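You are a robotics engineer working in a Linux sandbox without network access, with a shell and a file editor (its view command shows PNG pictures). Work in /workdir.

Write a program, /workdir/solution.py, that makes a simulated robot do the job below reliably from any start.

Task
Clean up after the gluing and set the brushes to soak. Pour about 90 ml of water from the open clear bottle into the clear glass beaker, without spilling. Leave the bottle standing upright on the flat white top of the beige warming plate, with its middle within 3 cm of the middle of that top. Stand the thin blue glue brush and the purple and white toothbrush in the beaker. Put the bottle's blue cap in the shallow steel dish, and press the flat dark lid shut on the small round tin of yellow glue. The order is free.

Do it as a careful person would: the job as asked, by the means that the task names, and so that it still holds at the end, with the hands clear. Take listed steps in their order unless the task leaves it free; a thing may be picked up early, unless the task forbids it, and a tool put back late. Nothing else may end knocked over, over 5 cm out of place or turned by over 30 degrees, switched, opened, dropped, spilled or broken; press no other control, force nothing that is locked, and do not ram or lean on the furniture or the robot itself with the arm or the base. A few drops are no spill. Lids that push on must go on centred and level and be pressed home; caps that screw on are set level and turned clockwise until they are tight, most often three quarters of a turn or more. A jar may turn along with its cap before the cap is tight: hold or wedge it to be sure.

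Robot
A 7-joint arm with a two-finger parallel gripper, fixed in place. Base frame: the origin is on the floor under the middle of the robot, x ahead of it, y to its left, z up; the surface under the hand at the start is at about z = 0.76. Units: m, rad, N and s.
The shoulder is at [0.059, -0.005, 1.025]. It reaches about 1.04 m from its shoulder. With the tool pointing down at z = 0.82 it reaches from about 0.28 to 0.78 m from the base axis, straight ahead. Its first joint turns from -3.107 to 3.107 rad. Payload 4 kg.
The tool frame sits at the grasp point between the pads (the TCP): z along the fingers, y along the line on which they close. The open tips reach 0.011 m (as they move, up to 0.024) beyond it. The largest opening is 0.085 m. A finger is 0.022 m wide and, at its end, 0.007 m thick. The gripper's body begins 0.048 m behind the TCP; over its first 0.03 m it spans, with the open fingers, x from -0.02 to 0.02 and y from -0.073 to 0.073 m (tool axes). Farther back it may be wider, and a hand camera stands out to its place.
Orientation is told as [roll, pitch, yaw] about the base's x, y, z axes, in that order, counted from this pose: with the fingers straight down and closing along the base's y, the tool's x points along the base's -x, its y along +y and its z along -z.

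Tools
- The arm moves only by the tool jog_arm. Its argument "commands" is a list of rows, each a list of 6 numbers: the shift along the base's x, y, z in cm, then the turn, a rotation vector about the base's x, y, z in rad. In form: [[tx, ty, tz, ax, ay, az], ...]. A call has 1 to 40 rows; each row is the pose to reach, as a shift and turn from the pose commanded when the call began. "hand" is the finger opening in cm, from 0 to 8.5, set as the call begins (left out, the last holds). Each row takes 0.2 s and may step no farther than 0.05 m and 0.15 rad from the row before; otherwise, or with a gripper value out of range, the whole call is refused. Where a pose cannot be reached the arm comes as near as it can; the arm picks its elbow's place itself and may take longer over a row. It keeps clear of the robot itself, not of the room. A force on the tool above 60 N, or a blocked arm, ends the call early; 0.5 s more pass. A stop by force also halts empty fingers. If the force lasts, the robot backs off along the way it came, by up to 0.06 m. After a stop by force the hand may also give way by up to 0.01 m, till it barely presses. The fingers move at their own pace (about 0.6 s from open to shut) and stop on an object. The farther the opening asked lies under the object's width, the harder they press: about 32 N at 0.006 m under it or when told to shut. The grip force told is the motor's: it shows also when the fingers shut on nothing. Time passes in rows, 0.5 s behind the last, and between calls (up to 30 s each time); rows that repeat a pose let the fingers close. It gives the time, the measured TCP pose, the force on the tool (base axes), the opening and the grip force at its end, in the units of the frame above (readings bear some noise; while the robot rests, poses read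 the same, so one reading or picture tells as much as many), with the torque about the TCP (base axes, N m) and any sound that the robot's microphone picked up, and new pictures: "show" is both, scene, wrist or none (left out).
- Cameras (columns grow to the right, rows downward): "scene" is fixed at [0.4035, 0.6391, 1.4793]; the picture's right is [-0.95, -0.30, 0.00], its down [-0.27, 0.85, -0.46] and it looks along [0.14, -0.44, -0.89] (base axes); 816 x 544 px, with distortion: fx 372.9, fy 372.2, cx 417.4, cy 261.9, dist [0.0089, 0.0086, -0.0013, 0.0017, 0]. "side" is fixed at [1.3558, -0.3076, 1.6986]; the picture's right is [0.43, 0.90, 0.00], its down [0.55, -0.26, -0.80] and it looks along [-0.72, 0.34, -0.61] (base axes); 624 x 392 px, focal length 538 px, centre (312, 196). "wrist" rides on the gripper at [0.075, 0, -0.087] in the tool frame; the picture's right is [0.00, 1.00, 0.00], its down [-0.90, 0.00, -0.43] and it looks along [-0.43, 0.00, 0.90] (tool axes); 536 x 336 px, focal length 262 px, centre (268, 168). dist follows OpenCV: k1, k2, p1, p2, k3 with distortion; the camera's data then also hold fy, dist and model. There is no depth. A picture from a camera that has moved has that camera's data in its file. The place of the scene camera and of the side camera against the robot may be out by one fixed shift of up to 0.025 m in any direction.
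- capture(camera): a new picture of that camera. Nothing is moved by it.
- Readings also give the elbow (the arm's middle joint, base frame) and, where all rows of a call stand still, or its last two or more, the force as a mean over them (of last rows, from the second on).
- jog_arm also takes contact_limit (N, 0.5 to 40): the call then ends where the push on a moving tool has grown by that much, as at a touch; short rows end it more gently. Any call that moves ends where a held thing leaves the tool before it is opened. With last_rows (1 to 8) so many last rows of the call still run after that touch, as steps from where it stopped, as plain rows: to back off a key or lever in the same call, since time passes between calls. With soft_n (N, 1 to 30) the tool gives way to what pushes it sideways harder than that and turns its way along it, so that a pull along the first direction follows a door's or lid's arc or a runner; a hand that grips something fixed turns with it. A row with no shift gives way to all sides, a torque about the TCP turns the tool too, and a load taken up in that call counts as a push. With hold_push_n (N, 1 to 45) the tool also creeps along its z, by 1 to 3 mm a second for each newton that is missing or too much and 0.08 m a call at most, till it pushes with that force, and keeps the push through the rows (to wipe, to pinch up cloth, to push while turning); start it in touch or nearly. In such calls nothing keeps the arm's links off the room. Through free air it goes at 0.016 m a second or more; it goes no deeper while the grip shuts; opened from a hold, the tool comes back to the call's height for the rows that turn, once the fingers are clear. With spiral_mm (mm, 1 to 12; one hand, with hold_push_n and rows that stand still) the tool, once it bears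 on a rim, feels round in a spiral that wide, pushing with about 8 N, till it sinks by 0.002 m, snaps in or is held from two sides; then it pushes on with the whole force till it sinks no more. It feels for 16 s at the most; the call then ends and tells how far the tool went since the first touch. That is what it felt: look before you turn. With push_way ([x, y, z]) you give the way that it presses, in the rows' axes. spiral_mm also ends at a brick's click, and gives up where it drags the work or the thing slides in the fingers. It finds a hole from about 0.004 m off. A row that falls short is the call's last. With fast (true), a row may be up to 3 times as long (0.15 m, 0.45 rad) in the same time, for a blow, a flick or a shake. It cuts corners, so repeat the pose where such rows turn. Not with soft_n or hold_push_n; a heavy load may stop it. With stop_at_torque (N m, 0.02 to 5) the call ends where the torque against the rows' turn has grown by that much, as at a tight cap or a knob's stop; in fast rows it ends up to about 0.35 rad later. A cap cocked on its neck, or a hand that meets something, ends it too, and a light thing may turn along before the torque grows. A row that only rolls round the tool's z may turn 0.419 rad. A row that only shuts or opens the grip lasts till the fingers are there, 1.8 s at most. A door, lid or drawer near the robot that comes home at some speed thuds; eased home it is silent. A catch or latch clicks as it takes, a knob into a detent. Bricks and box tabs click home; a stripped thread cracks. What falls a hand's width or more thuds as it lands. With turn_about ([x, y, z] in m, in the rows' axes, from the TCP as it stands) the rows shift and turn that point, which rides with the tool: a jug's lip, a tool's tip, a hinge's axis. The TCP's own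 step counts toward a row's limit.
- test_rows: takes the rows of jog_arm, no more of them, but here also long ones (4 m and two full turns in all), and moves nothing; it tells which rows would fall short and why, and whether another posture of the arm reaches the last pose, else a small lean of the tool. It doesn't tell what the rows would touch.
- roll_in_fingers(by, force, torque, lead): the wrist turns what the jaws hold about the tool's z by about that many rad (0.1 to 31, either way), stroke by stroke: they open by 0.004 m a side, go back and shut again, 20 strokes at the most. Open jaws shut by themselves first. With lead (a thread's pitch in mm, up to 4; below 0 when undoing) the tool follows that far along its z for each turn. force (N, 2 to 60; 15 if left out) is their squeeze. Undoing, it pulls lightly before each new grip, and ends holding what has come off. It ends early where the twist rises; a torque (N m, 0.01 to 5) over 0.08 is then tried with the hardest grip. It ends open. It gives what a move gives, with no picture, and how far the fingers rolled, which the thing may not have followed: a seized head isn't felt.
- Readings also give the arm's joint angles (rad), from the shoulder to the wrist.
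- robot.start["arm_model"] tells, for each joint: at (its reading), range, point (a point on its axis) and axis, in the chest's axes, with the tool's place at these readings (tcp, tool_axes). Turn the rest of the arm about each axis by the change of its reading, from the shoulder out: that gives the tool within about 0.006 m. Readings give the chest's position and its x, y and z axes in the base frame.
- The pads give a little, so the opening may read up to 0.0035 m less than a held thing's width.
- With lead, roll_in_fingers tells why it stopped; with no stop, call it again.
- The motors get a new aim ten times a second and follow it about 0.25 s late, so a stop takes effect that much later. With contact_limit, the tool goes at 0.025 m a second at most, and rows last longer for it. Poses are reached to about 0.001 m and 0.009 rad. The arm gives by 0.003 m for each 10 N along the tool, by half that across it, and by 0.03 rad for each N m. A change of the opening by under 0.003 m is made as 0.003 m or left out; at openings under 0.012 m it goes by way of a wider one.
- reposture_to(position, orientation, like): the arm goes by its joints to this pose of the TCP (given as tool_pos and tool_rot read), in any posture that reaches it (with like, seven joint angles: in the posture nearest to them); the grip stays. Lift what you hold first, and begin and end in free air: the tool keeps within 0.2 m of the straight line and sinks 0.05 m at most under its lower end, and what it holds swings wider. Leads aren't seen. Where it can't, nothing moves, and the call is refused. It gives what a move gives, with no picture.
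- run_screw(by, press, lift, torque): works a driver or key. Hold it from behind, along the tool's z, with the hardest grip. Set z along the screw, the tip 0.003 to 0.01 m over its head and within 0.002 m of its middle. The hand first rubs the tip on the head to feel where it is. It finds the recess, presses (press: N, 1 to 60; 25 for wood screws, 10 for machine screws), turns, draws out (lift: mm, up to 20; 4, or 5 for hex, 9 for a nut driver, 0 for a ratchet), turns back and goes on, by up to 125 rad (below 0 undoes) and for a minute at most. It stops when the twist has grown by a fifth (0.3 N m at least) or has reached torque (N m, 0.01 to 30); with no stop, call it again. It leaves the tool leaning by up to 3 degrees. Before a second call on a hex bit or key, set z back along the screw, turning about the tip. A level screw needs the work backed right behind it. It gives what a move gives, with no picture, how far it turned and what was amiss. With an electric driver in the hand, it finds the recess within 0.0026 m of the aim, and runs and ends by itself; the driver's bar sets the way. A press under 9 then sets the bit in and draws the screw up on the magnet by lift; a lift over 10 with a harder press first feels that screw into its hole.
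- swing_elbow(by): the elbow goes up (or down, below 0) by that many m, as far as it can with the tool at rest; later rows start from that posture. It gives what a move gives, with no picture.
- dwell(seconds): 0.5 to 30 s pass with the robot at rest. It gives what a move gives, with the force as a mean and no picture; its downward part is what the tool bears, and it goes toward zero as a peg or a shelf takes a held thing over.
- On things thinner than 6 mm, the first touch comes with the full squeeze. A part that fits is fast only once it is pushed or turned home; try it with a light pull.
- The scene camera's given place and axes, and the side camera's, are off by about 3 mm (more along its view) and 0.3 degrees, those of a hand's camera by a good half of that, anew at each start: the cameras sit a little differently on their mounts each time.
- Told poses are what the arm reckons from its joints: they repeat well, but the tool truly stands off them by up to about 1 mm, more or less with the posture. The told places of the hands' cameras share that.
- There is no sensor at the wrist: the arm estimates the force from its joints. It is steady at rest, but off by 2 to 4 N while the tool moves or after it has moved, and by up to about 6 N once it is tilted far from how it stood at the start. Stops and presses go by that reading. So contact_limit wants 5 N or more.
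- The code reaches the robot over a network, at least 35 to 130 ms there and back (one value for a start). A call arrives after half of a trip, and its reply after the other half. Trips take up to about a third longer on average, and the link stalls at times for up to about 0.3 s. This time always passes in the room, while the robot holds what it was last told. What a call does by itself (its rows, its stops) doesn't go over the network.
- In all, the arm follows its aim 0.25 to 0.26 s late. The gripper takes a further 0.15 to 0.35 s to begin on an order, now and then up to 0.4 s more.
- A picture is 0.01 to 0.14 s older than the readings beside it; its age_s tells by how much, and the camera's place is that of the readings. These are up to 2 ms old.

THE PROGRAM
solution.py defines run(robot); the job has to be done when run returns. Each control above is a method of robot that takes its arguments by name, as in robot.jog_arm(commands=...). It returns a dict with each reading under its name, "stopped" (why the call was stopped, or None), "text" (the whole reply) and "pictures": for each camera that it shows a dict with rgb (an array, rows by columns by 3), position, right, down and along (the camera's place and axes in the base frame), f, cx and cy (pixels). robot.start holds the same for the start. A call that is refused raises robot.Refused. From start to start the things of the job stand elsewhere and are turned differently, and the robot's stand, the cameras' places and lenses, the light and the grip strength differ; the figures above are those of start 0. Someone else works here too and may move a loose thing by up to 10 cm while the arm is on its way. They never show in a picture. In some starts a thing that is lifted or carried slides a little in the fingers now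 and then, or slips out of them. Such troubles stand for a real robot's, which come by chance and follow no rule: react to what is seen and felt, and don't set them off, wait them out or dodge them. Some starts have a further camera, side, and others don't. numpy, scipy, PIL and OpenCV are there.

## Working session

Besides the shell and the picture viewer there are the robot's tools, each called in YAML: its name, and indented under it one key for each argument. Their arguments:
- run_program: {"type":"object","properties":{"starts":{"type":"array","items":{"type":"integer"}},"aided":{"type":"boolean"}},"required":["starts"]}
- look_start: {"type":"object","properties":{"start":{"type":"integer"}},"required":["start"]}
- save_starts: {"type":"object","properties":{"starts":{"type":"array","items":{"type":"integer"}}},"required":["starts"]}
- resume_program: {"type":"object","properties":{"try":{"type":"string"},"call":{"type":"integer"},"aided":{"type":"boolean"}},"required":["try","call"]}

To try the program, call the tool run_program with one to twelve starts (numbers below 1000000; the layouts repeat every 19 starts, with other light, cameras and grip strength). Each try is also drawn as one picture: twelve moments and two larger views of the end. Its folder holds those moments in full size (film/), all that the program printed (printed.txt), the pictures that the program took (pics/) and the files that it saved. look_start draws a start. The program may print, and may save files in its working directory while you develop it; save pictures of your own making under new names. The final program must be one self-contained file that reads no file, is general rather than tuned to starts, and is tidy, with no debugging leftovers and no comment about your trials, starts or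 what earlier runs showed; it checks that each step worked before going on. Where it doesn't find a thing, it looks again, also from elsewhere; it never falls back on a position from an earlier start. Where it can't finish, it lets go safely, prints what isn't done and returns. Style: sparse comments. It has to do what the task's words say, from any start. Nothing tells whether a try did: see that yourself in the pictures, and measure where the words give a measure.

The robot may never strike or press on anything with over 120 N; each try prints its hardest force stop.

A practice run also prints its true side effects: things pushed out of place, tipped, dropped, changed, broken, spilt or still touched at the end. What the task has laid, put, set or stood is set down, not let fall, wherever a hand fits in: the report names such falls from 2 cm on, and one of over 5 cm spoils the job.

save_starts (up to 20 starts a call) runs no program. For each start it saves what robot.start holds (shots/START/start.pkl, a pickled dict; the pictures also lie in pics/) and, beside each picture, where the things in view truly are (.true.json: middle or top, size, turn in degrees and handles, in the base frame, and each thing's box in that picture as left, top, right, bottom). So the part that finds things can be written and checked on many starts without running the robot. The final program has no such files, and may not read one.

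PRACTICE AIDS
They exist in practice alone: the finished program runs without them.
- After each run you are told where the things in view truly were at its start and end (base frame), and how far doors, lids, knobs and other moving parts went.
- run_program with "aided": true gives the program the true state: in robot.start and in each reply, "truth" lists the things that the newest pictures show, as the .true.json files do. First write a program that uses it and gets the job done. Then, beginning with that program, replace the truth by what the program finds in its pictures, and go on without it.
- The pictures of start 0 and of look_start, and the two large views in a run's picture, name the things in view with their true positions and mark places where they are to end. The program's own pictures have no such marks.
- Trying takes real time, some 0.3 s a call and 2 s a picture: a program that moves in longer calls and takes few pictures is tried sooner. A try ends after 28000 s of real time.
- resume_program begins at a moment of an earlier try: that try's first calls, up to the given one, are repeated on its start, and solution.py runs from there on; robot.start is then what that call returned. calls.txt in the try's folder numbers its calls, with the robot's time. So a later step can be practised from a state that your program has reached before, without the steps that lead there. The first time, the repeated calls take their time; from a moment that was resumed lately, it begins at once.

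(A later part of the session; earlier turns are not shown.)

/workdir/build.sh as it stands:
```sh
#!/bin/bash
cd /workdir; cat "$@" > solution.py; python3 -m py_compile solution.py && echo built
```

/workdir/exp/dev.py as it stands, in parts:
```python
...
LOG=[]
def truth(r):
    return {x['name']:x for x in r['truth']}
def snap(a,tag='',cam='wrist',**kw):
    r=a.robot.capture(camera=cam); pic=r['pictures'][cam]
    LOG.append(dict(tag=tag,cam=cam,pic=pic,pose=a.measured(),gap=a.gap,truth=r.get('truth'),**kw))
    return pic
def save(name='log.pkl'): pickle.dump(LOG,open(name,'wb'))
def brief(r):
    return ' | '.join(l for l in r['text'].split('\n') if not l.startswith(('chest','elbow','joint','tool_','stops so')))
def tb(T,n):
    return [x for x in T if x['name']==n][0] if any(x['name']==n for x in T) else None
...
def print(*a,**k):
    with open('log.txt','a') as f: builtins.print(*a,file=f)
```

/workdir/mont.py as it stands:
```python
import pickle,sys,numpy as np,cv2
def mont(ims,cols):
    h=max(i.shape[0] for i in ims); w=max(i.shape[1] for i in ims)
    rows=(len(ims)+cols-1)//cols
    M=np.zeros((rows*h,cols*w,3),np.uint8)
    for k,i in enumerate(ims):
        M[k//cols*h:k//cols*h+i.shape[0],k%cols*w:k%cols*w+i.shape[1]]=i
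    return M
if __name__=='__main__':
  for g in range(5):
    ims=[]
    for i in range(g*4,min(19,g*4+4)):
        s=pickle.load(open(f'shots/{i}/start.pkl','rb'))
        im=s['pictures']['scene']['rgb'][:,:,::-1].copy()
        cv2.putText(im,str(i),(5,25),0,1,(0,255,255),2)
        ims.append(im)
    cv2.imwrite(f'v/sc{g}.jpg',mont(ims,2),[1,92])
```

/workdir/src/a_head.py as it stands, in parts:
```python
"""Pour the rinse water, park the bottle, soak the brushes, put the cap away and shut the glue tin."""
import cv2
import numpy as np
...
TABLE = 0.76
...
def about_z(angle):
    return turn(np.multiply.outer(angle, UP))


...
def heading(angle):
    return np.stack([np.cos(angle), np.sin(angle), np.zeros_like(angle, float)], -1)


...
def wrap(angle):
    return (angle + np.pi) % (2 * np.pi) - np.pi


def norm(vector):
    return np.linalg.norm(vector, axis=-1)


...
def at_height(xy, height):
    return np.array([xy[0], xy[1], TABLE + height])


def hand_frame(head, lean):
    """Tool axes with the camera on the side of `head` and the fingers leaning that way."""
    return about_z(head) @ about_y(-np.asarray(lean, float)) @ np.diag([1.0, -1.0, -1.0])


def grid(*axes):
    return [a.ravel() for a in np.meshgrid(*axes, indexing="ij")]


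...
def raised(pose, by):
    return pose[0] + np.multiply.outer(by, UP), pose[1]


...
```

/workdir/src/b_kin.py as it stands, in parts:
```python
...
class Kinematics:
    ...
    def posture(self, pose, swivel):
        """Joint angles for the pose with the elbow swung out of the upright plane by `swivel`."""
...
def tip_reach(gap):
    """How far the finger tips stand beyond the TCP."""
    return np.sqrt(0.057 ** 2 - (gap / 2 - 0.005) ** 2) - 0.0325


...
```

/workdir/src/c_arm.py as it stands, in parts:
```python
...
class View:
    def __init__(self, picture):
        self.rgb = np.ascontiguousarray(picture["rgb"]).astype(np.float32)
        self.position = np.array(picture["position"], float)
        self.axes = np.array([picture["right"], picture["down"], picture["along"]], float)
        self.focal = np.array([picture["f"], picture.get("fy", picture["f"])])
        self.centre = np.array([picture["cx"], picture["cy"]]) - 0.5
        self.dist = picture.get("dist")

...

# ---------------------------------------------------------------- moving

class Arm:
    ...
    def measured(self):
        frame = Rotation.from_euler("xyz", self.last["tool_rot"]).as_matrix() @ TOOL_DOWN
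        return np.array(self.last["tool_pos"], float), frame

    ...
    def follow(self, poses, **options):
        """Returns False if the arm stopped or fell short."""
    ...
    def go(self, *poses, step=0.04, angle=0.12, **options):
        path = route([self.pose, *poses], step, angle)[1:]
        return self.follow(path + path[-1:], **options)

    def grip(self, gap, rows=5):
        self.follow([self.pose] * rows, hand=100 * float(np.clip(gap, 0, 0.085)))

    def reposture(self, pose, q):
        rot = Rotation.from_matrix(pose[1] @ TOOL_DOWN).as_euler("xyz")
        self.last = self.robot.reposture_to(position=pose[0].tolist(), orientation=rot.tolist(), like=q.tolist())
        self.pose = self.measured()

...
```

View /workdir/v/s.jpg

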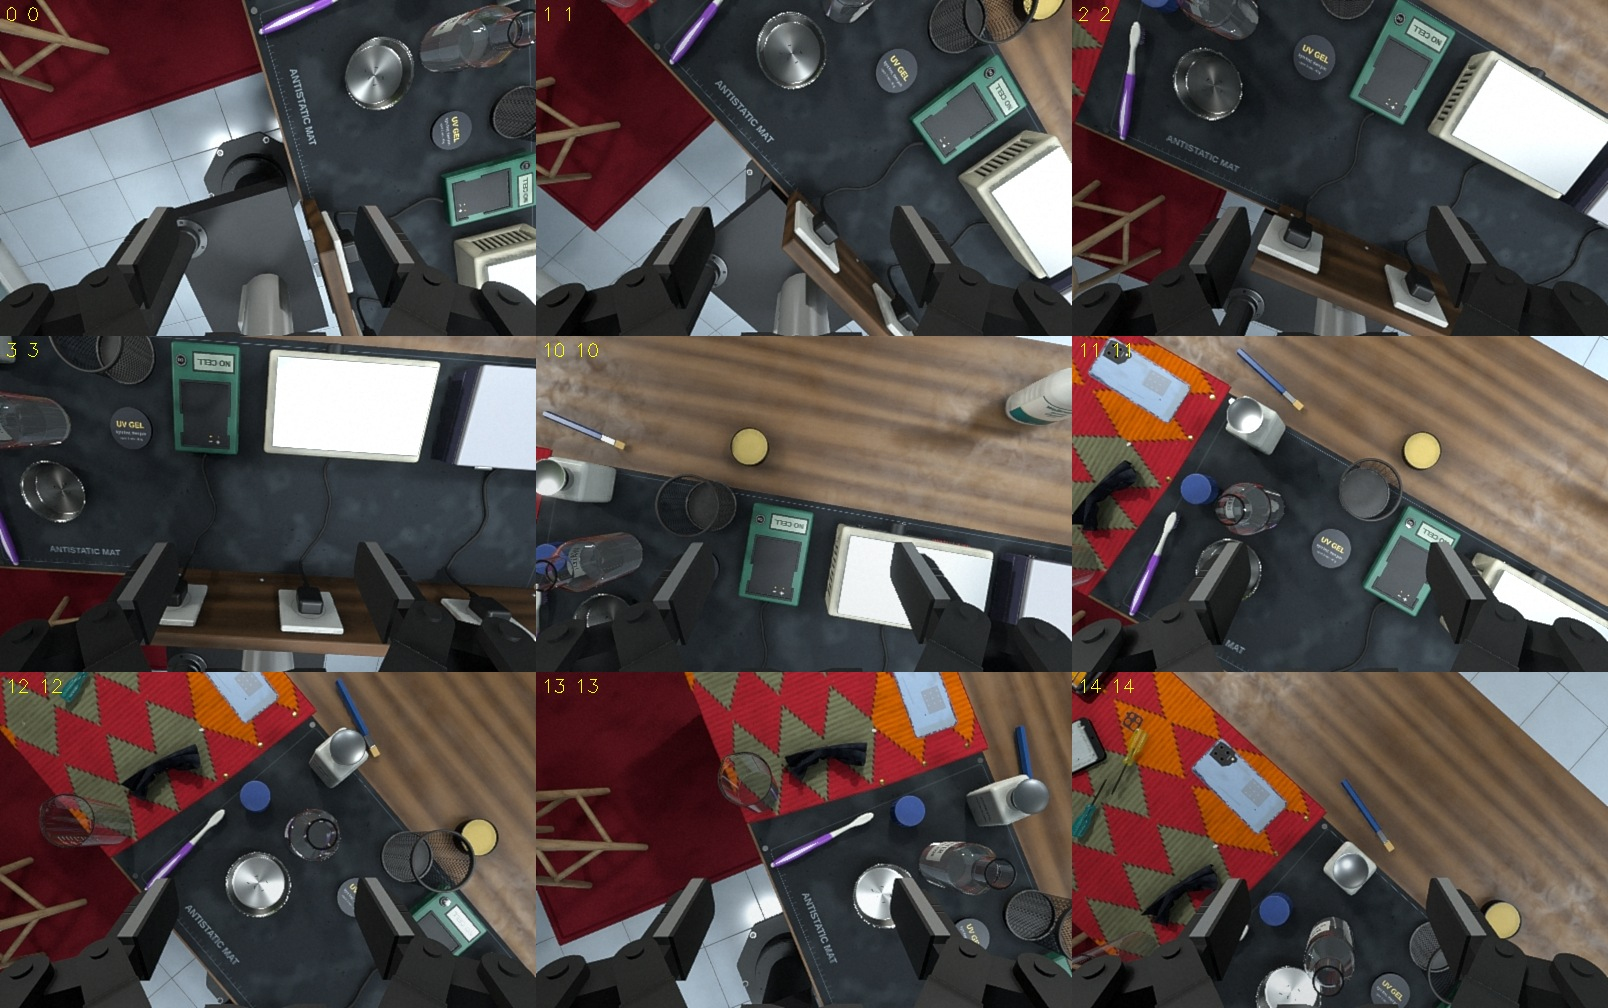

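```bash
cd /workdir && python3 - <<'E'
s=open('src/c_arm.py').read()
i=s.index('# ---------------------------------------------------------------- moving')
open('src/e_arm.py','w').write('\n\n'+s[i:])
import os; os.rename('src/c_arm.py','exp/old_c_arm.py')
E
cat > src/c_view.py <<'E'


# ---------------------------------------------------------------- pictures

class Patch:
    """A level grid over the bench; rows run along x, columns along y."""

    def __init__(self, low, high, cell):
        self.low, self.cell = np.array(low, float), cell
        self.shape = tuple(np.round((np.array(high) - self.low) / cell).astype(int) + 1)

    @classmethod
    def around(cls, xy, half, cell):
        return cls(np.array(xy[:2]) - half, np.array(xy[:2]) + half, cell)

    def place(self, index):
        return self.low + np.array(index, float) * self.cell

    def places(self):
        return self.place(np.moveaxis(np.indices(self.shape), 0, -1))

    def peak(self, score):
        """Place and value of the highest score, between the cells."""
        index = np.array(np.unravel_index(np.argmax(score), score.shape))
        near = np.pad(score, 1, mode="edge")[index[0]:index[0] + 3, index[1]:index[1] + 3]
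        shift = [0.5 * (a - c) / min(a - 2 * b + c, -1e-9) for a, b, c in (near[:, 1], near[1])]
        return self.place(index + np.clip(shift, -0.5, 0.5)), float(near[1, 1])


class View:
    """A picture of the hand camera, without the fingers."""

    def __init__(self, picture, pose, gap):
        self.rgb = np.ascontiguousarray(picture["rgb"]).astype(np.float32)
        self.position = np.array(picture["position"], float)
        axes = np.array([picture["right"], picture["down"], picture["along"]], float)
        self.focal = picture["f"]
        lens = np.array([[self.focal, 0, picture["cx"] - 0.5], [0, self.focal, picture["cy"] - 0.5], [0, 0, 1]])
        self.matrix = lens @ axes
        self.free = np.ones(self.rgb.shape[:2], np.float32)
        for outline in finger_outlines(gap):
            self.hide(pose[0] + outline @ pose[1].T)

    def hide(self, points):
        cv2.fillConvexPoly(self.free, cv2.convexHull(np.round(self.pixels(points)).astype(np.int32)), 0)

    def pixels(self, points):
        local = (points - self.position) @ self.matrix.T
        return local[..., :2] / np.maximum(local[..., 2:], 1e-3)

    def flat(self, image, patch, height):
        """The picture as it would lie on a level plane at that height."""
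        origin = at_height(patch.low, height) - self.position
        warp = self.matrix @ np.array([[0, patch.cell, 0], [patch.cell, 0, 0], origin]).T
        return cv2.warpPerspective(image, warp, patch.shape[::-1], flags=cv2.INTER_LINEAR | cv2.WARP_INVERSE_MAP)

    def seen(self, patch, height):
        return (self.flat(self.free, patch, height) > 0.99).astype(np.float32)

    def at(self, image, points):
        pixels = self.pixels(points).astype(np.float32).reshape(-1, points.shape[-2], 2)
        values = cv2.remap(image, pixels[..., 0], pixels[..., 1], cv2.INTER_LINEAR)
        return values.reshape(points.shape[:-1] + image.shape[2:])


def finger_outlines(gap):
    tip, half = tip_reach(gap), gap / 2
    parts = [(0.013, half - 0.002, half + 0.01, tip - 0.04, tip + 0.002),
             (0.016, half, half + 0.03, tip - 0.06, tip - 0.032),
             (0.022, half / 3, half + 0.04, -0.065, tip - 0.05)]
    return [np.stack(grid([-x, x], [s * a, s * b], [c, d]), -1) for x, a, b, c, d in parts for s in (-1, 1)]


def edge_field(image, floor):
    """Twice the direction of the edge at each cell, as a vector that is long where the edge is clear."""
    dx, dy = (cv2.Scharr(image, -1, a, 1 - a, scale=1 / 32) for a in (0, 1))
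    xx, yy, xy = (cv2.GaussianBlur((a * b).mean(-1), (0, 0), 0.8) for a, b in ((dx, dx), (dy, dy), (dx, dy)))
    return (xx - yy) / (xx + yy + floor ** 2), 2 * xy / (xx + yy + floor ** 2)


def ring_kernel(radius, cell, width=0.7):
    size = int(radius / cell) + 3
    x, y = np.mgrid[-size:size + 1, -size:size + 1]
    weight = np.exp(-0.5 * ((np.hypot(x, y) - radius / cell) / width) ** 2)
    return (weight / weight.sum()).astype(np.float32), 2 * np.arctan2(y, x).astype(np.float32)


def spread(image, kernel):
    return cv2.filter2D(image, -1, kernel, borderType=cv2.BORDER_CONSTANT)


def ring_votes(views, patch, radius, height, floor=2.0):
    """Sum over the views of how well a level ring about each cell lies on edges, and the number of those views."""
    weight, angle = ring_kernel(radius, patch.cell)
    total, count = np.zeros(patch.shape, np.float32), np.zeros(patch.shape, np.float32)
    for view in views:
        seen = cv2.erode(view.seen(patch, height), np.ones((5, 5)))
        if not seen.any():
            continue
        box = ndimage.find_objects(seen.astype(int))[0]
        cosine, sine = edge_field(view.flat(view.rgb, patch, height)[box], floor)
        seen = seen[box]
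        total[box] += spread(cosine * seen, weight * np.cos(angle)) + spread(sine * seen, weight * np.sin(angle))
        count[box] += spread(seen, weight)
    return total, count
E
cat > lib.py <<'E'
import pickle,glob,os,sys,time
import numpy as np
def load(parts='a_head b_kin c_view d_find'):
    g={}
    for p in parts.split():
        f=f'/workdir/src/{p}.py'
        if os.path.exists(f): exec(compile(open(f).read(),f,'exec'),g)
    return g
G=load(); globals().update({k:v for k,v in G.items() if not k.startswith('__')})
NAMES=dict(bottle='rinse bottle',beaker='lab beaker',cap='cap',dish='screw dish',tin='tin of ultraviolet glue',lid='glue tin lid',pot='tool pot',plate='warming plate')
NAMES.update({'glue brush':'glue brush','toothbrush':'toothbrush'})
def scan(f,n=None):
    L=pickle.load(open(f,'rb'))[:n]; T={}
    for l in L:
        for x in l['truth'] or []: T.setdefault(x['name'],x)
    return [View(l['pic'],l['pose'],l['gap']) for l in L],{k:T[v] for k,v in NAMES.items() if v in T}
SCANS=sorted(glob.glob('/workdir/runs/009_*/log.pkl'))
OLD=sorted(glob.glob('/workdir/runs/007_*/log.pkl'))
E
cat > t4.py <<'E'
from lib import *
from mont import mont
V,T=scan(SCANS[1])
cv2.imwrite('v/s.jpg',(V[12].rgb*(0.4+0.6*V[12].free[...,None])+60*(1-V[12].free[...,None])*[1,0,0])[...,::-1].clip(0,255))
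P=Patch((0.1,-0.7),(1.02,0.8),0.0015)
R=dict(bottle=(.019,.136),beaker=(.0345,.095),cap=(.0225,.026),dish=(.049,.028),tin=(.029,.02),lid=(.031,.008),pot=(.039,.098))
for f in SCANS:
    V,T=scan(f); print(f[-16:-8],end=' ')
    t0=time.time()
    for k,(r,h) in R.items():
        tot,c=ring_votes(V,P,r,h); s=tot/(c+1)
        d=norm(P.places()-T[k]['centre'][:2])
        xy,v=P.peak(np.where(d<.012,s,0)); xo,vo=P.peak(np.where(d>.02,s,0))
        who=[n for n in T if norm(xo-T[n]['centre'][:2])<.03]
        print(f'{k} {v:.2f}/{vo:.2f}{who[0][:3] if who else ""} {1000*norm(xy-T[k]["centre"][:2]):.1f}',end=' | ')
    print(round(time.time()-t0,1))
E
python3 t4.py
```

```text
_start57 [ WARN:0@1.094] global loadsave.cpp:1063 imwrite_ Unsupported depth image for selected encoder is fallbacked to CV_8U.
Traceback (most recent call last):
  File "/workdir/t4.py", line 14, in <module>
    who=[n for n in T if norm(xo-T[n]['centre'][:2])<.03]
                                 ~~~~^^^^^^^^^^
KeyError: 'centre'
```

View /workdir/v/s.jpg

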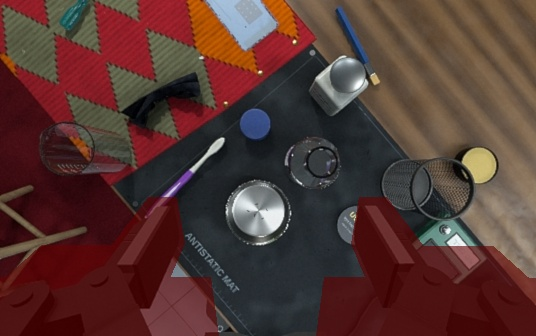

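```bash
cd /workdir && python3 - <<'E'
s=open('src/c_view.py').read()
s=s.replace("""             (0.016, half, half + 0.03, tip - 0.06, tip - 0.032),
             (0.022, half / 3, half + 0.04, -0.065, tip - 0.05)]""","""             (0.015, half - 0.002, half + 0.03, tip - 0.052, tip - 0.036),
             (0.021, half * 0.8, half + 0.04, -0.065, tip - 0.053), (0.02, 0, 0.06, -0.08, -0.06)]""")
open('src/c_view.py','w').write(s)
s=open('lib.py').read()
s=s.replace("T.setdefault(x['name'],x)","T.setdefault(x['name'],dict(x,centre=x.get('centre',x.get('top'))))")
open('lib.py','w').write(s)
E
python3 t4.py 2>&1 | grep -v WARN
```

```text
_start57 bottle 0.55/0.33 0.8 | beaker 0.48/0.36bot 2.7 | cap 0.79/0.61tin 1.9 | dish 0.62/0.46 2.2 | tin 0.85/0.42cap 1.5 | lid 0.84/0.74tin 1.4 | pot 0.68/0.26bot 1.0 | 6.7
_start63 bottle 0.46/0.29 0.9 | beaker 0.46/0.44pot 4.6 | cap 0.67/0.52tin 1.1 | dish 0.59/0.42 2.6 | tin 0.77/0.38cap 2.5 | lid 0.78/0.72tin 2.3 | pot 0.57/0.20bea 2.3 | 6.7
_start64 bottle 0.55/0.31 0.7 | beaker 0.49/0.47bot 3.5 | cap 0.82/0.56tin 0.4 | dish 0.62/0.44 1.5 | tin 0.81/0.42cap 1.1 | lid 0.77/0.75tin 0.2 | pot 0.61/0.29bot 1.8 | 6.8
_start66 bottle 0.35/0.29 2.4 | beaker 0.46/0.39pot 2.7 | cap 0.84/0.62tin 1.1 | dish 0.68/0.50 4.3 | tin 0.86/0.50lid 1.5 | lid 0.85/0.74tin 1.2 | pot 0.73/0.26 1.3 | 6.7
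_start71 bottle 0.46/0.29 1.8 | beaker 0.57/0.42bot 3.4 | cap 0.84/0.56tin 1.8 | dish 0.62/0.48 4.4 | tin 0.84/0.46lid 1.3 | lid 0.82/0.69tin 1.8 | pot 0.76/0.29bea 1.6 | 9.2
_start72 bottle 0.57/0.33 0.7 | beaker 0.51/0.47pot 0.9 | cap 0.74/0.59tin 0.9 | dish 0.63/0.48 2.7 | tin 0.79/0.48cap 2.6 | lid 0.84/0.71tin 1.1 | pot 0.75/0.27bea 1.0 | 8.0
_start75 bottle 0.34/0.29 2.4 | beaker 0.44/0.41pot 2.5 | cap 0.81/0.61tin 2.3 | dish 0.62/0.47 4.4 | tin 0.83/0.47cap 2.3 | lid 0.85/0.70tin 2.5 | pot 0.74/0.28 2.0 | 9.1
```

```bash
cd /workdir && cat > t5.py <<'E'
from lib import *
from mont import mont
D=[scan(f) for f in SCANS+OLD]
ims=[]
for k,H in dict(bottle=.15,beaker=.11,cap=.04,dish=.04,tin=.04,lid=.04,pot=.11).items():
    hs=np.arange(0,H,.002); rs=np.arange(.010,.056,.0005); S=np.zeros((len(hs),len(rs)))
    for V,T in D:
        if k not in T: continue
        c=np.array(T[k]['centre'][:2]); P=Patch.around(c,.062,.001)
        xy=P.places()-c; rr=norm(xy); ang=2*np.arctan2(xy[...,1],xy[...,0]); b=np.round((rr-.010)/.0005).astype(int); ok=(b>=0)&(b<len(rs))
        for i,h in enumerate(hs):
            tot=np.zeros(len(rs)); cnt=np.zeros(len(rs))
            for v in V:
                s=v.seen(P,h)
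                if s.mean()<.6: continue
                co,si=edge_field(v.flat(v.rgb,P,h),1.5); e=(co*np.cos(ang)+si*np.sin(ang))*s
                tot+=np.bincount(b[ok],e[ok],len(rs)); cnt+=np.bincount(b[ok],s[ok],len(rs))
            S[i]+=tot/np.maximum(cnt,1)/len(D)
    m=(S==ndimage.maximum_filter(S,(7,7)))&(S>.2)
    print(k,[(round(rs[j]*1000,1).item(),round(hs[i]*1000).__int__(),round(S[i,j],2).item()) for i,j in np.argwhere(m)])
    im=cv2.applyColorMap((S[::-1].clip(0,1)*255).astype(np.uint8),cv2.COLORMAP_TURBO); im=cv2.resize(im,None,fx=2,fy=8,interpolation=0)
    ims.append(np.pad(im,((600-len(im),0),(0,6),(0,0))))
cv2.imwrite('v/s.jpg',np.hstack(ims))
E
python3 t5.py
```

```text
bottle [(36.5, 8, 0.46), (26.0, 30, 0.24), (37.5, 30, 0.39), (33.5, 42, 0.36), (34.0, 88, 0.56), (17.5, 112, 0.47), (17.0, 136, 0.79)]
beaker [(33.0, 0, 0.36), (33.5, 94, 0.54)]
cap [(23.5, 26, 0.93)]
dish [(42.0, 8, 0.67), (51.0, 26, 0.68)]
tin [(28.0, 18, 0.94)]
lid [(32.0, 6, 0.87)]
pot [(40.5, 6, 0.77), (44.0, 50, 0.2), (39.5, 94, 0.88)]
```

View /workdir/v/s.jpg

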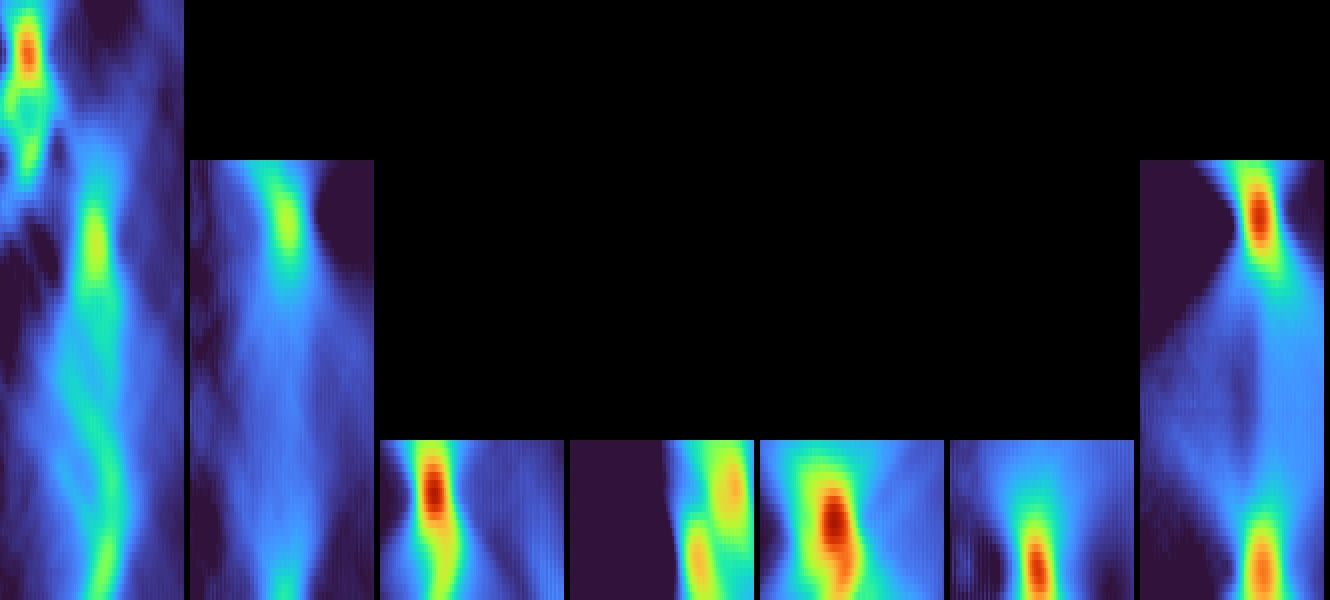

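```bash
cd /workdir && cat > t6.py <<'E'
from lib import *
from mont import mont
D=[scan(f) for f in SCANS+OLD]
rows=[]
for V,T in D:
    row=[]
    for k,h in [('glue brush',.008),('toothbrush',.008)]:
        c=np.array(T[k]['centre'][:2]); P=Patch.around(c,.11,.001); a=T[k]['yaw']
        ims=[]
        for v in sorted(V,key=lambda v:norm(v.position[:2]-c)):
            s=v.seen(P,h); M=cv2.getRotationMatrix2D((110,110),90-a,1)
            im=cv2.warpAffine(v.flat(v.rgb,P,h),M,(221,221))[92:129]; s=cv2.warpAffine(s,M,(221,221))[92:129]
            if s[:,15:-15].mean()>.97: ims.append(im)
        ims=(ims+[np.zeros((37,221,3))]*3)[:3]; row+=ims
    rows.append(np.hstack(row))
cv2.imwrite('v/s.jpg',cv2.resize(np.vstack(rows)[...,::-1].clip(0,255).astype(np.uint8),None,fx=1.45,fy=1.45,interpolation=cv2.INTER_CUBIC),[1,95])
for k,h,r in [('cap',.026,.018),('tin',.018,.022),('lid',.007,.028),('plate',.074,.04)]:
    print(k,end=': ')
    for V,T in D[::2]:
        c=np.array(T[k]['centre'][:2]); P=Patch.around(c,r*.7,.002)
        cs=[np.median(v.flat(v.rgb,P,h).reshape(-1,3),0).astype(int) for v in V if v.seen(P,h).all()]
        cs.sort(key=lambda c:c.sum()); print(cs[0],cs[-1],end='; ')
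    print()
E
python3 t6.py
```

```text
cap: [ 54  75 128] [ 69  89 144]; [ 60  86 149] [178 195 235]; [ 58  81 140] [126 140 179]; [ 61  86 146] [ 72  98 161]; [ 51  72 127] [ 69  89 145]; [ 54  77 140] [ 63  86 148]; 
tin: [176 157  93] [210 188 113]; [166 155  96] [250 253 249]; [156 141  83] [249 240 200]; [176 162  96] [224 219 178]; [166 149  91] [186 168 104]; [197 176 108] [246 245 245]; 
lid: [66 71 77] [102 108 111]; [66 74 81] [100 111 115]; [65 70 75] [125 131 135]; [57 62 65] [156 163 162]; [47 50 54] [105 110 116]; [62 66 73] [129 133 142]; 
plate: [136 145 147] [240 240 238]; [251 254 254] [253 254 254]; [203 213 218] [243 246 246]; [173 185 187] [254 254 254]; [138 144 149] [240 242 245]; [175 181 183] [175 181 183]; 
```

View /workdir/v/s.jpg

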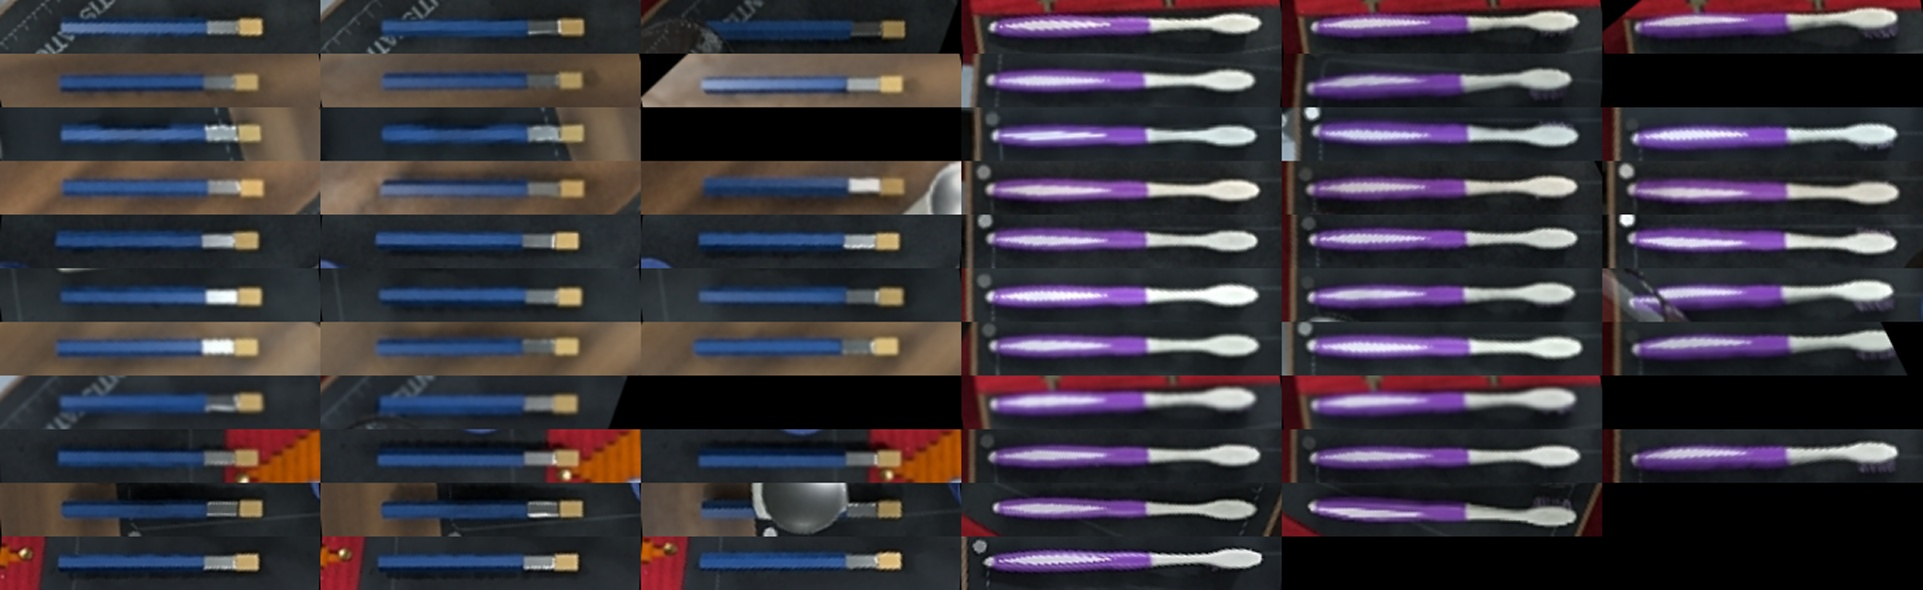

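```bash
cd /workdir && cat > src/d_find.py <<'E'


# ---------------------------------------------------------------- finding things

def ramp(value, low, high):
    return np.clip((value - low) / (high - low), 0, 1)


def blue(r, g, b):
    return ramp((b - g) / (b + 30), 0.08, 0.24) * ramp(g - r, -5, 5)


def purple(r, g, b):
    return ramp((np.minimum(r, b) - g) / (b + 30), 0.05, 0.18) * ramp(b - r, -10, 10)


def yellow(r, g, b):
    return ramp((g - b) / (g + 30), 0.12, 0.26)


def dull(r, g, b):
    return ramp((np.maximum(r, b) - np.minimum(r, b)) / (g + 30), 0.26, 0.16) * ramp(g, 200, 140)


def beige(r, g, b):
    return ramp((g - b) / (g + 30), 0.02, 0.06) * ramp(np.abs(r - g) / (g + 30), 0.12, 0.07) * ramp(g, 70, 110)


def white(r, g, b):
    return ramp(np.abs(r - b) / (g + 30), 0.16, 0.1) * ramp(g, 90, 130) * (1 - beige(r, g, b))


Round = namedtuple("Round", "radius height rings colour least")
Stick = namedtuple("Stick", "length handle width colour")

# Rings are (radius, height, weight). Lengths of a stick count from the end of its handle.
ROUND = {
    "pot": Round(0.041, 0.098, [(0.0395, 0.095, 0.6), (0.0405, 0.005, 0.4)], None, 0.42),
    "cap": Round(0.0235, 0.026, [(0.0235, 0.026, 1.0)], blue, 0.35),
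    "tin": Round(0.03, 0.02, [(0.028, 0.018, 1.0)], yellow, 0.35),
    "lid": Round(0.0315, 0.008, [(0.0318, 0.0065, 1.0)], dull, 0.4),
    "dish": Round(0.051, 0.028, [(0.0505, 0.026, 0.5), (0.042, 0.008, 0.5)], None, 0.35),
    "bottle": Round(0.035, 0.136, [(0.017, 0.136, 0.6), (0.034, 0.088, 0.25), (0.0175, 0.112, 0.15)], None, 0.3),
    "beaker": Round(0.037, 0.095, [(0.0335, 0.094, 0.75), (0.033, 0.001, 0.25)], None, 0.22),
}
STICK = {"glue brush": Stick(0.138, 0.1, 0.011, blue), "toothbrush": Stick(0.184, 0.106, 0.013, purple)}
PLATE_HALF, PLATE_HEIGHT = (0.1, 0.055), 0.074


def colour_map(views, patch, colour, height):
    """How much of the colour the views agree on at each cell of a level plane."""
    total, count = np.zeros(patch.shape, np.float32), np.zeros(patch.shape, np.float32)
    for view in views:
        total += view.flat(colour(*np.moveaxis(view.rgb, -1, 0)) * view.free, patch, height)
        count += view.flat(view.free, patch, height)
    return total / np.maximum(count, 0.5)


def round_score(views, patch, kind, lift=0.0, coloured=True):
    score = 0
    for radius, height, weight in kind.rings:
        total, count = ring_votes(views, patch, radius, height + lift)
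        score = score + weight * total / np.maximum(count + min(0.15 * (len(views) - 1), 0.7), 0.75)
    if kind.colour and coloured:
        disc = np.ones((int(1.2 * kind.radius / patch.cell),) * 2, np.float32)
        score = score * ramp(spread(colour_map(views, patch, kind.colour, kind.height + lift), disc / disc.size), -0.1, 0.5)
    return score


def bar_kernel(cell, angle, inner, outer):
    """Mean over a turned rectangle, and over the frame between it and a larger one."""
    size = int(np.hypot(*outer) / cell) + 2
    x, y = np.mgrid[-size:size + 1, -size:size + 1] * cell
    u, v = np.abs(x * np.cos(angle) + y * np.sin(angle)), np.abs(y * np.cos(angle) - x * np.sin(angle))
    core, whole = (ramp(a - u, -cell / 2, cell / 2) * ramp(b - v, -cell / 2, cell / 2) for a, b in (inner, outer))
    return (core / core.sum()).astype(np.float32), ((whole - core) / (whole - core).sum()).astype(np.float32)


def best_bar(patch, inside, around, inner, outer, angles):
    found = []
    for angle in angles:
        core, frame = bar_kernel(patch.cell, angle, inner, outer)
        xy, score = patch.peak(spread(inside, core) + spread(around, frame))
        found.append((score, angle, xy))
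    return max(found, key=lambda f: f[0])


def find_bar(views, patch, maps, inner, outer):
    """Score, angle and middle of a rectangle: first roughly, then on a finer grid."""
    _, angle, xy = best_bar(patch, *maps(patch), inner, outer, np.arange(0, np.pi, 0.09))
    near = Patch.around(xy, outer[0] + 0.02, patch.cell / 2)
    return best_bar(near, *maps(near), inner, outer, angle + np.arange(-0.07, 0.071, 0.01))


def find_stick(views, patch, kind):
    """Score, end of the handle and the bearing from there to the bristles."""
    def maps(where):
        share = colour_map(views, where, kind.colour, 0.008)
        return share, -share

    inner = np.array([kind.handle, kind.width]) / 2
    score, angle, xy = find_bar(views, patch, maps, inner, inner + [0.01, 0.006])

    def neck_contrast(way):
        along, across = np.meshgrid(inner[0] + np.arange(0.004, 0.036, 0.002), [0, -0.012, 0.012])
        points = at_height(xy, 0.008) + along[..., None] * heading(way) + across[..., None] * heading(way + np.pi / 2)
        colours = [v.at(v.rgb, points) for v in views if v.at(v.free, points).min() > 0.5]
        return np.median([np.minimum(norm(c[0] - c[1]), norm(c[0] - c[2])).mean() for c in colours]) if colours else np.nan

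    ends = np.array([neck_contrast(angle), neck_contrast(angle + np.pi)])
    angle += np.pi * np.argmax(np.nan_to_num(ends, nan=20.0))
    return score, xy - inner[0] * heading(angle)[:2], angle, ends


def find_plate(views, patch):
    def maps(where):
        return [0.5 * colour_map(views, where, colour, PLATE_HEIGHT) for colour in (white, beige)]

    return find_bar(views, patch, maps, np.array(PLATE_HALF), np.array(PLATE_HALF) + 0.01)


def height_map(views, patch, tallest=0.28):
    """Height at which the views agree best on the texture of each cell; zero where they don't agree."""
    textures = []
    for view in views:
        grey = np.log(view.rgb.mean(-1) + 20)
        detail = cv2.GaussianBlur(grey, (0, 0), 1.0) - cv2.GaussianBlur(grey, (0, 0), 3.0)
        free = cv2.erode(view.free, np.ones((7, 7)))
        detail = detail / np.sqrt(cv2.GaussianBlur(detail ** 2, (0, 0), 3.0) + 0.015 ** 2) * free
        textures.append(np.dstack([detail, detail ** 2, free]))
    best, heights = np.zeros(patch.shape, np.float32), np.zeros(patch.shape, np.float32)
    for height in np.arange(0, tallest, 0.004):
        total, power, count = cv2.split(sum(v.flat(t, patch, height) for v, t in zip(views, textures)))
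        pairs, square = (cv2.GaussianBlur(a, (0, 0), 2.0) for a in (total ** 2 - power, count * (count - 1)))
        agreement = pairs / (square + 6)
        heights[agreement > best] = height
        best = np.maximum(best, agreement)
    return heights, best
E
sed -i 's/^import cv2$/from collections import namedtuple\n\nimport cv2/' src/a_head.py
cat > t7.py <<'E'
from lib import *
from mont import mont
P=Patch((0.1,-0.7),(1.02,0.8),0.0015); P3=Patch((0.1,-0.8),(1.02,0.8),0.003)
for f in SCANS+OLD:
    V,T=scan(f); print(f[-10:-8],end=' ')
    t0=time.time(); free=np.ones(P.shape)
    for k,kind in ROUND.items():
        s=round_score(V,P,kind)*free
        d=norm(P.places()-T[k]['centre'][:2])
        xy,v=P.peak(np.where(d<.012,s,0)); xo,vo=P.peak(np.where(d>.02,s,0))
        free*=d>kind.radius+.015
        who=[n for n in T if norm(xo-T[n]['centre'][:2])<.03]
        print(f'{k} {v:.2f}/{vo:.2f}{who[0][:3] if who else ""} {1000*norm(xy-T[k]["centre"][:2]):.1f}',end='|')
    print(round(time.time()-t0,1),end='\n   '); t0=time.time()
    for k,kind in STICK.items():
        s,end,a,e=find_stick(V,P3,kind); d=about_z(-a)[:2,:2]@(end+kind.length/2*heading(a)[:2]-T[k]['centre'][:2])
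        print(k[:5],f"{s:.2f} {(d*1000).round(1)} {np.degrees(wrap(a-np.radians(T[k]['yaw']))):.1f}",e.round(),end='|')
    s,a,xy=find_plate(V,P3); print(f'plate {s:.2f} {a:.2f}',((xy-T['plate']['centre'][:2])*1000).round(),round(time.time()-t0,1))
E
python3 t7.py
cat > t8.py <<'E'
from lib import *
P=Patch((0.1,-0.8),(1.02,0.8),0.0025); ims=[]
for f in SCANS[:4]:
    V,T=scan(f); t0=time.time(); H,B=height_map(V,P); print(time.time()-t0)
    im=cv2.applyColorMap((H/.28*255).astype(np.uint8),cv2.COLORMAP_TURBO)*ramp(B,.2,.35)[...,None]
    ims.append(im[::-1,::-1])
from mont import mont
cv2.imwrite('v/s.jpg',cv2.resize(mont([i.astype(np.uint8) for i in ims],2),None,fx=1.4,fy=1.4,interpolation=0),[1,95])
E
python3 t8.py
```

```text
57 pot 0.74/0.32dis 1.2|cap 0.84/0.11tin 2.0|tin 0.88/0.26 1.8|lid 0.87/0.36 1.5|dish 0.64/0.38 1.8|bottle 0.57/0.29 1.3|beaker 0.49/0.27 3.4|15.8
   glue  0.71 [ 2.8 -1.2] -0.0 [113.  11.]|tooth 0.62 [5.4 1.1] 1.5 [ 22. 216.]|plate 0.84 1.57 [0. 0.] 2.2
63 pot 0.73/0.30dis 2.2|cap 0.72/0.10tin 1.0|tin 0.83/0.23 2.1|lid 0.84/0.33bea 2.0|dish 0.62/0.36 2.5|bottle 0.47/0.27 0.6|beaker 0.46/0.26 5.1|15.3
   glue  0.54 [ 0.6 -1.8] 1.5 [ 9. 85.]|tooth 0.48 [ 2.1 -1.8] 7.0 [206.  10.]|plate 0.71 1.58 [-1.  0.] 2.3
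64 pot 0.73/0.32bot 1.1|cap 0.85/0.15 0.5|tin 0.87/0.37 0.8|lid 0.83/0.42bea 0.4|dish 0.67/0.37 0.9|bottle 0.60/0.28bea 0.2|beaker 0.53/0.27 3.3|15.6
   glue  0.55 [-0.8 -0.5] 0.3 [  2. 152.]|tooth 0.36 [ 5.6 -0.2] -7.0 [12. 88.]|plate 0.72 1.59 [1. 4.] 2.2
66 pot 0.75/0.29dis 1.4|cap 0.88/0.11tin 1.0|tin 0.89/0.27 1.2|lid 0.85/0.47bot 1.1|dish 0.70/0.40 2.3|bottle 0.43/0.29 1.7|beaker 0.46/0.27 2.3|15.8
   glue  0.75 [ 0.8 -0. ] 0.1 [ 11. 110.]|tooth 0.50 [ 3.4 -1.7] 0.0 [296.  11.]|plate 0.81 1.57 [-2.  0.] 2.6
71 pot 0.78/0.32bot 1.5|cap 0.87/0.11tin 1.9|tin 0.88/0.30 1.7|lid 0.84/0.48bot 1.8|dish 0.65/0.39 2.2|bottle 0.53/0.23 1.6|beaker 0.55/0.28 3.4|14.6
   glue  0.65 [-3.4 -0.5] -0.3 [  6. 225.]|tooth 0.51 [3.4 1.2] 0.0 [296.  14.]|plate 0.77 1.58 [1. 2.] 2.3
72 pot 0.78/0.30dis 1.1|cap 0.80/0.11tin 0.9|tin 0.84/0.28 2.1|lid 0.87/0.43bea 1.1|dish 0.63/0.39 1.6|bottle 0.59/0.28 0.5|beaker 0.54/0.30 1.0|16.1
   glue  0.69 [ 0.  -0.8] -0.1 [  8. 181.]|tooth 0.46 [ 3.4 -0.9] 6.3 [255.   8.]|plate 0.80 1.57 [-1.  0.] 2.3
75 pot 0.77/0.27bot 2.1|cap 0.86/0.11tin 2.6|tin 0.87/0.27 2.8|lid 0.88/0.38bot 2.5|dish 0.66/0.40 2.9|bottle 0.42/0.27 1.8|beaker 0.40/0.34 3.6|15.8
   glue  0.77 [-2.2  1. ] 0.3 [  7. 117.]|tooth 0.46 [6.3 1.3] 6.3 [171.  10.]|plate 0.84 1.57 [ 2. -0.] 2.2
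19 pot 0.74/0.43dis 0.7|cap 0.81/0.11 0.8|tin 0.88/0.33 0.4|lid 0.84/0.31 1.0|dish 0.63/0.39 1.0|bottle 0.56/0.25 0.6|beaker 0.44/0.27 0.4|12.4
   glue  0.63 [-1.1 -0.1] 1.1 [152.   9.]|tooth 0.53 [ 4.  -1.7] 6.6 [  5. 238.]|plate 0.69 1.57 [-0. -1.] 2.4
20 pot 0.73/0.35dis 2.0|cap 0.83/0.13cap 1.9|tin 0.84/0.32 2.4|lid 0.77/0.37 2.1|dish 0.58/0.37 1.6|bottle 0.51/0.25 1.6|beaker 0.44/0.27 3.8|11.9
   glue  0.70 [-2.1 -1.4] -0.2 [118.   3.]|tooth 0.51 [ 4.9 -0.5] 1.7 [296.   9.]|plate 0.79 1.57 [-0. -2.] 2.2
21 pot 0.74/0.35bot 1.5|cap 0.81/0.13 0.8|tin 0.85/0.32 0.8|lid 0.84/0.42bot 1.1|dish 0.65/0.41 0.9|bottle 0.60/0.24 1.2|beaker 0.45/0.32 3.1|8.7
   glue  0.65 [ 0.6 -0.6] -0.2 [110.   2.]|tooth 0.56 [ 3.2 -0.2] -0.7 [ 15. 235.]|plate 0.81 1.57 [-1.  1.] 1.7
22 pot 0.75/0.30dis 1.7|cap 0.83/0.15 1.2|tin 0.87/0.34 1.7|lid 0.85/0.35 1.8|dish 0.69/0.39 2.0|bottle 0.55/0.25 1.6|beaker 0.45/0.30 3.4|7.7
   glue  0.69 [-2.1  0.3] -0.5 [ 18. 187.]|tooth 0.56 [3.8 1. ] 1.1 [296.  12.]|plate 0.83 1.57 [0. 1.] 1.7
2.7832980155944824
2.7846436500549316
2.7517592906951904
2.636185884475708
```

View /workdir/v/s.jpg

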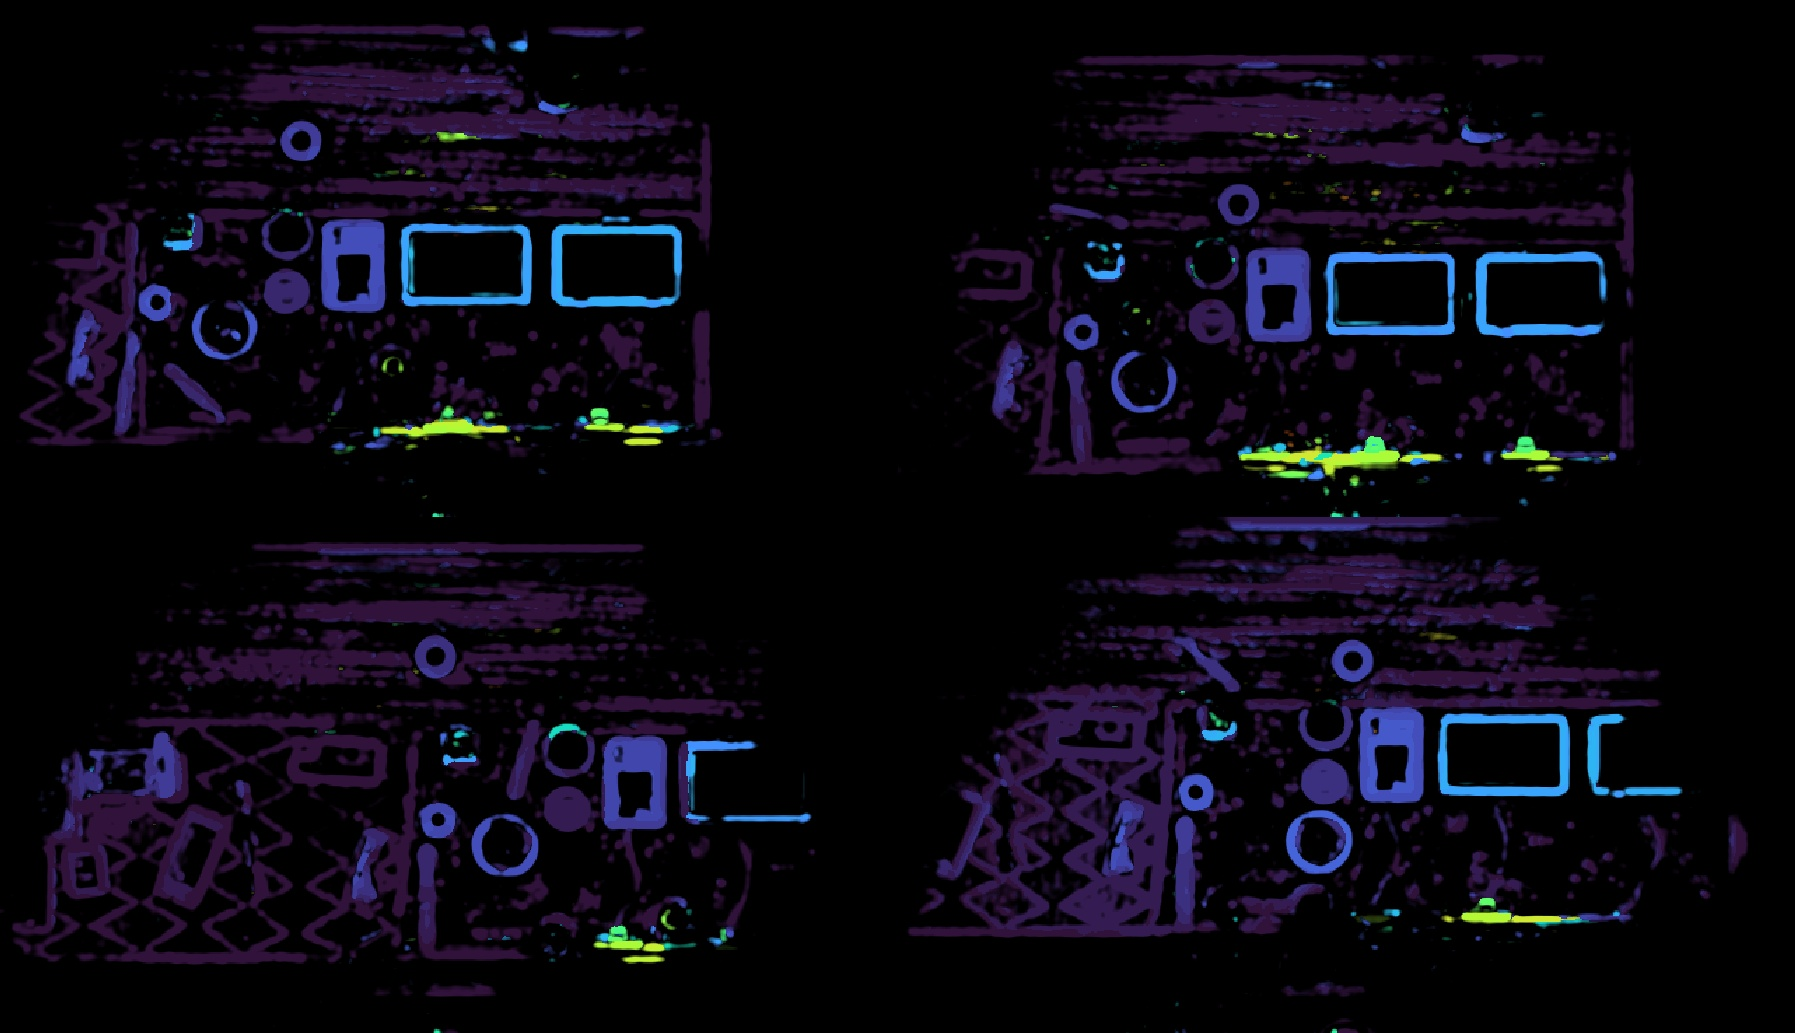

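```bash
cd /workdir
cat > exp/e7.py <<'E'
def run(robot):
  try:
    a=Arm(robot); T=truth(robot.start)
    lid=np.array([0.5,0.29,0]); tin=np.array(T['tin of ultraviolet glue']['centre'])
    def trav(pose):
        a.reposture(pose,a.kin.posture(pose,np.array([0.]))[0])
    def st(tag):
        snap(a,tag); t=tb(LOG[-1]['truth'],'glue tin lid'); u=tb(LOG[-1]['truth'],'tin of ultraviolet glue')
        print(tag,t and (t['centre'],t['tilt']),u and u['centre'],a.measured()[0],brief(a.last))
    for lean in (0,0.5):
        R=hand_frame(0.,lean); p=np.array([0.74,0.1,0])
        trav((at_height(p,0.25)-[.1,0,0],R))
        for gap in (0.085,0.075,0.063,0.03,0.012,0.0):
            a.grip(gap); a.go((at_height(p,0.034),R))
            a.go((at_height(p,0.0),R),step=0.001,contact_limit=5)
            print('touch',lean,gap,a.gap,round(a.measured()[0][2]-TABLE,4),a.last['force'],round(float(tip_reach(a.gap)),4))
            a.go((at_height(p,0.034),R))
        a.go((at_height(p,0.25)-[.1,0,0],R))
    a.grip(0.085)
    lean=0.35; R=hand_frame(1.0,lean)
    h=tip_reach(.063)*np.cos(lean)+.011*np.sin(lean)+.0015
    off=tip_reach(.063)*np.sin(lean)-.006*np.cos(lean)
    g=(at_height(lid,h)-off*heading(1.0),R)
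    trav(raised(g,0.28)); a.go(raised(g,0.08)); st('hover'); a.go(raised(g,0.03)); st('low'); a.go(g,step=0.005,contact_limit=8); a.grip(0.0,7); st('grip')
    a.go(raised(g,0.28),step=0.03); st('up')
    R=hand_frame(0.3,lean); s=(at_height(tin,h+0.02)-off*heading(0.3)+[0.003,0.001,0],R)
    trav((s[0]+[-.1,0,.26],R)); a.go(raised(s,0.09)); st('over'); a.go(raised(s,0.04)); st('over2'); a.go(raised(s,0.006)); st('near')
    a.go(raised(s,-0.012),step=0.002,contact_limit=6); st('touch')
    a.follow([a.pose]*5,hold_push_n=28,spiral_mm=6,push_way=[0,0,-1]); a.pose=a.measured(); st('spiral')
    a.grip(0.085); a.go(raised(a.pose,0.08)); st('after')
    a.grip(0.0); a.go(raised(s,0.02)); a.go(raised(s,-0.01),step=0.002,contact_limit=30); st('press')
    a.go(raised(s,0.08)); a.grip(0.085); st('end')
  except Exception as e:
    import traceback; print(traceback.format_exc())
  save()
E
./build.sh src/a_head.py src/b_kin.py src/c_view.py src/e_arm.py exp/dev.py exp/e7.py
```

```text
built
```

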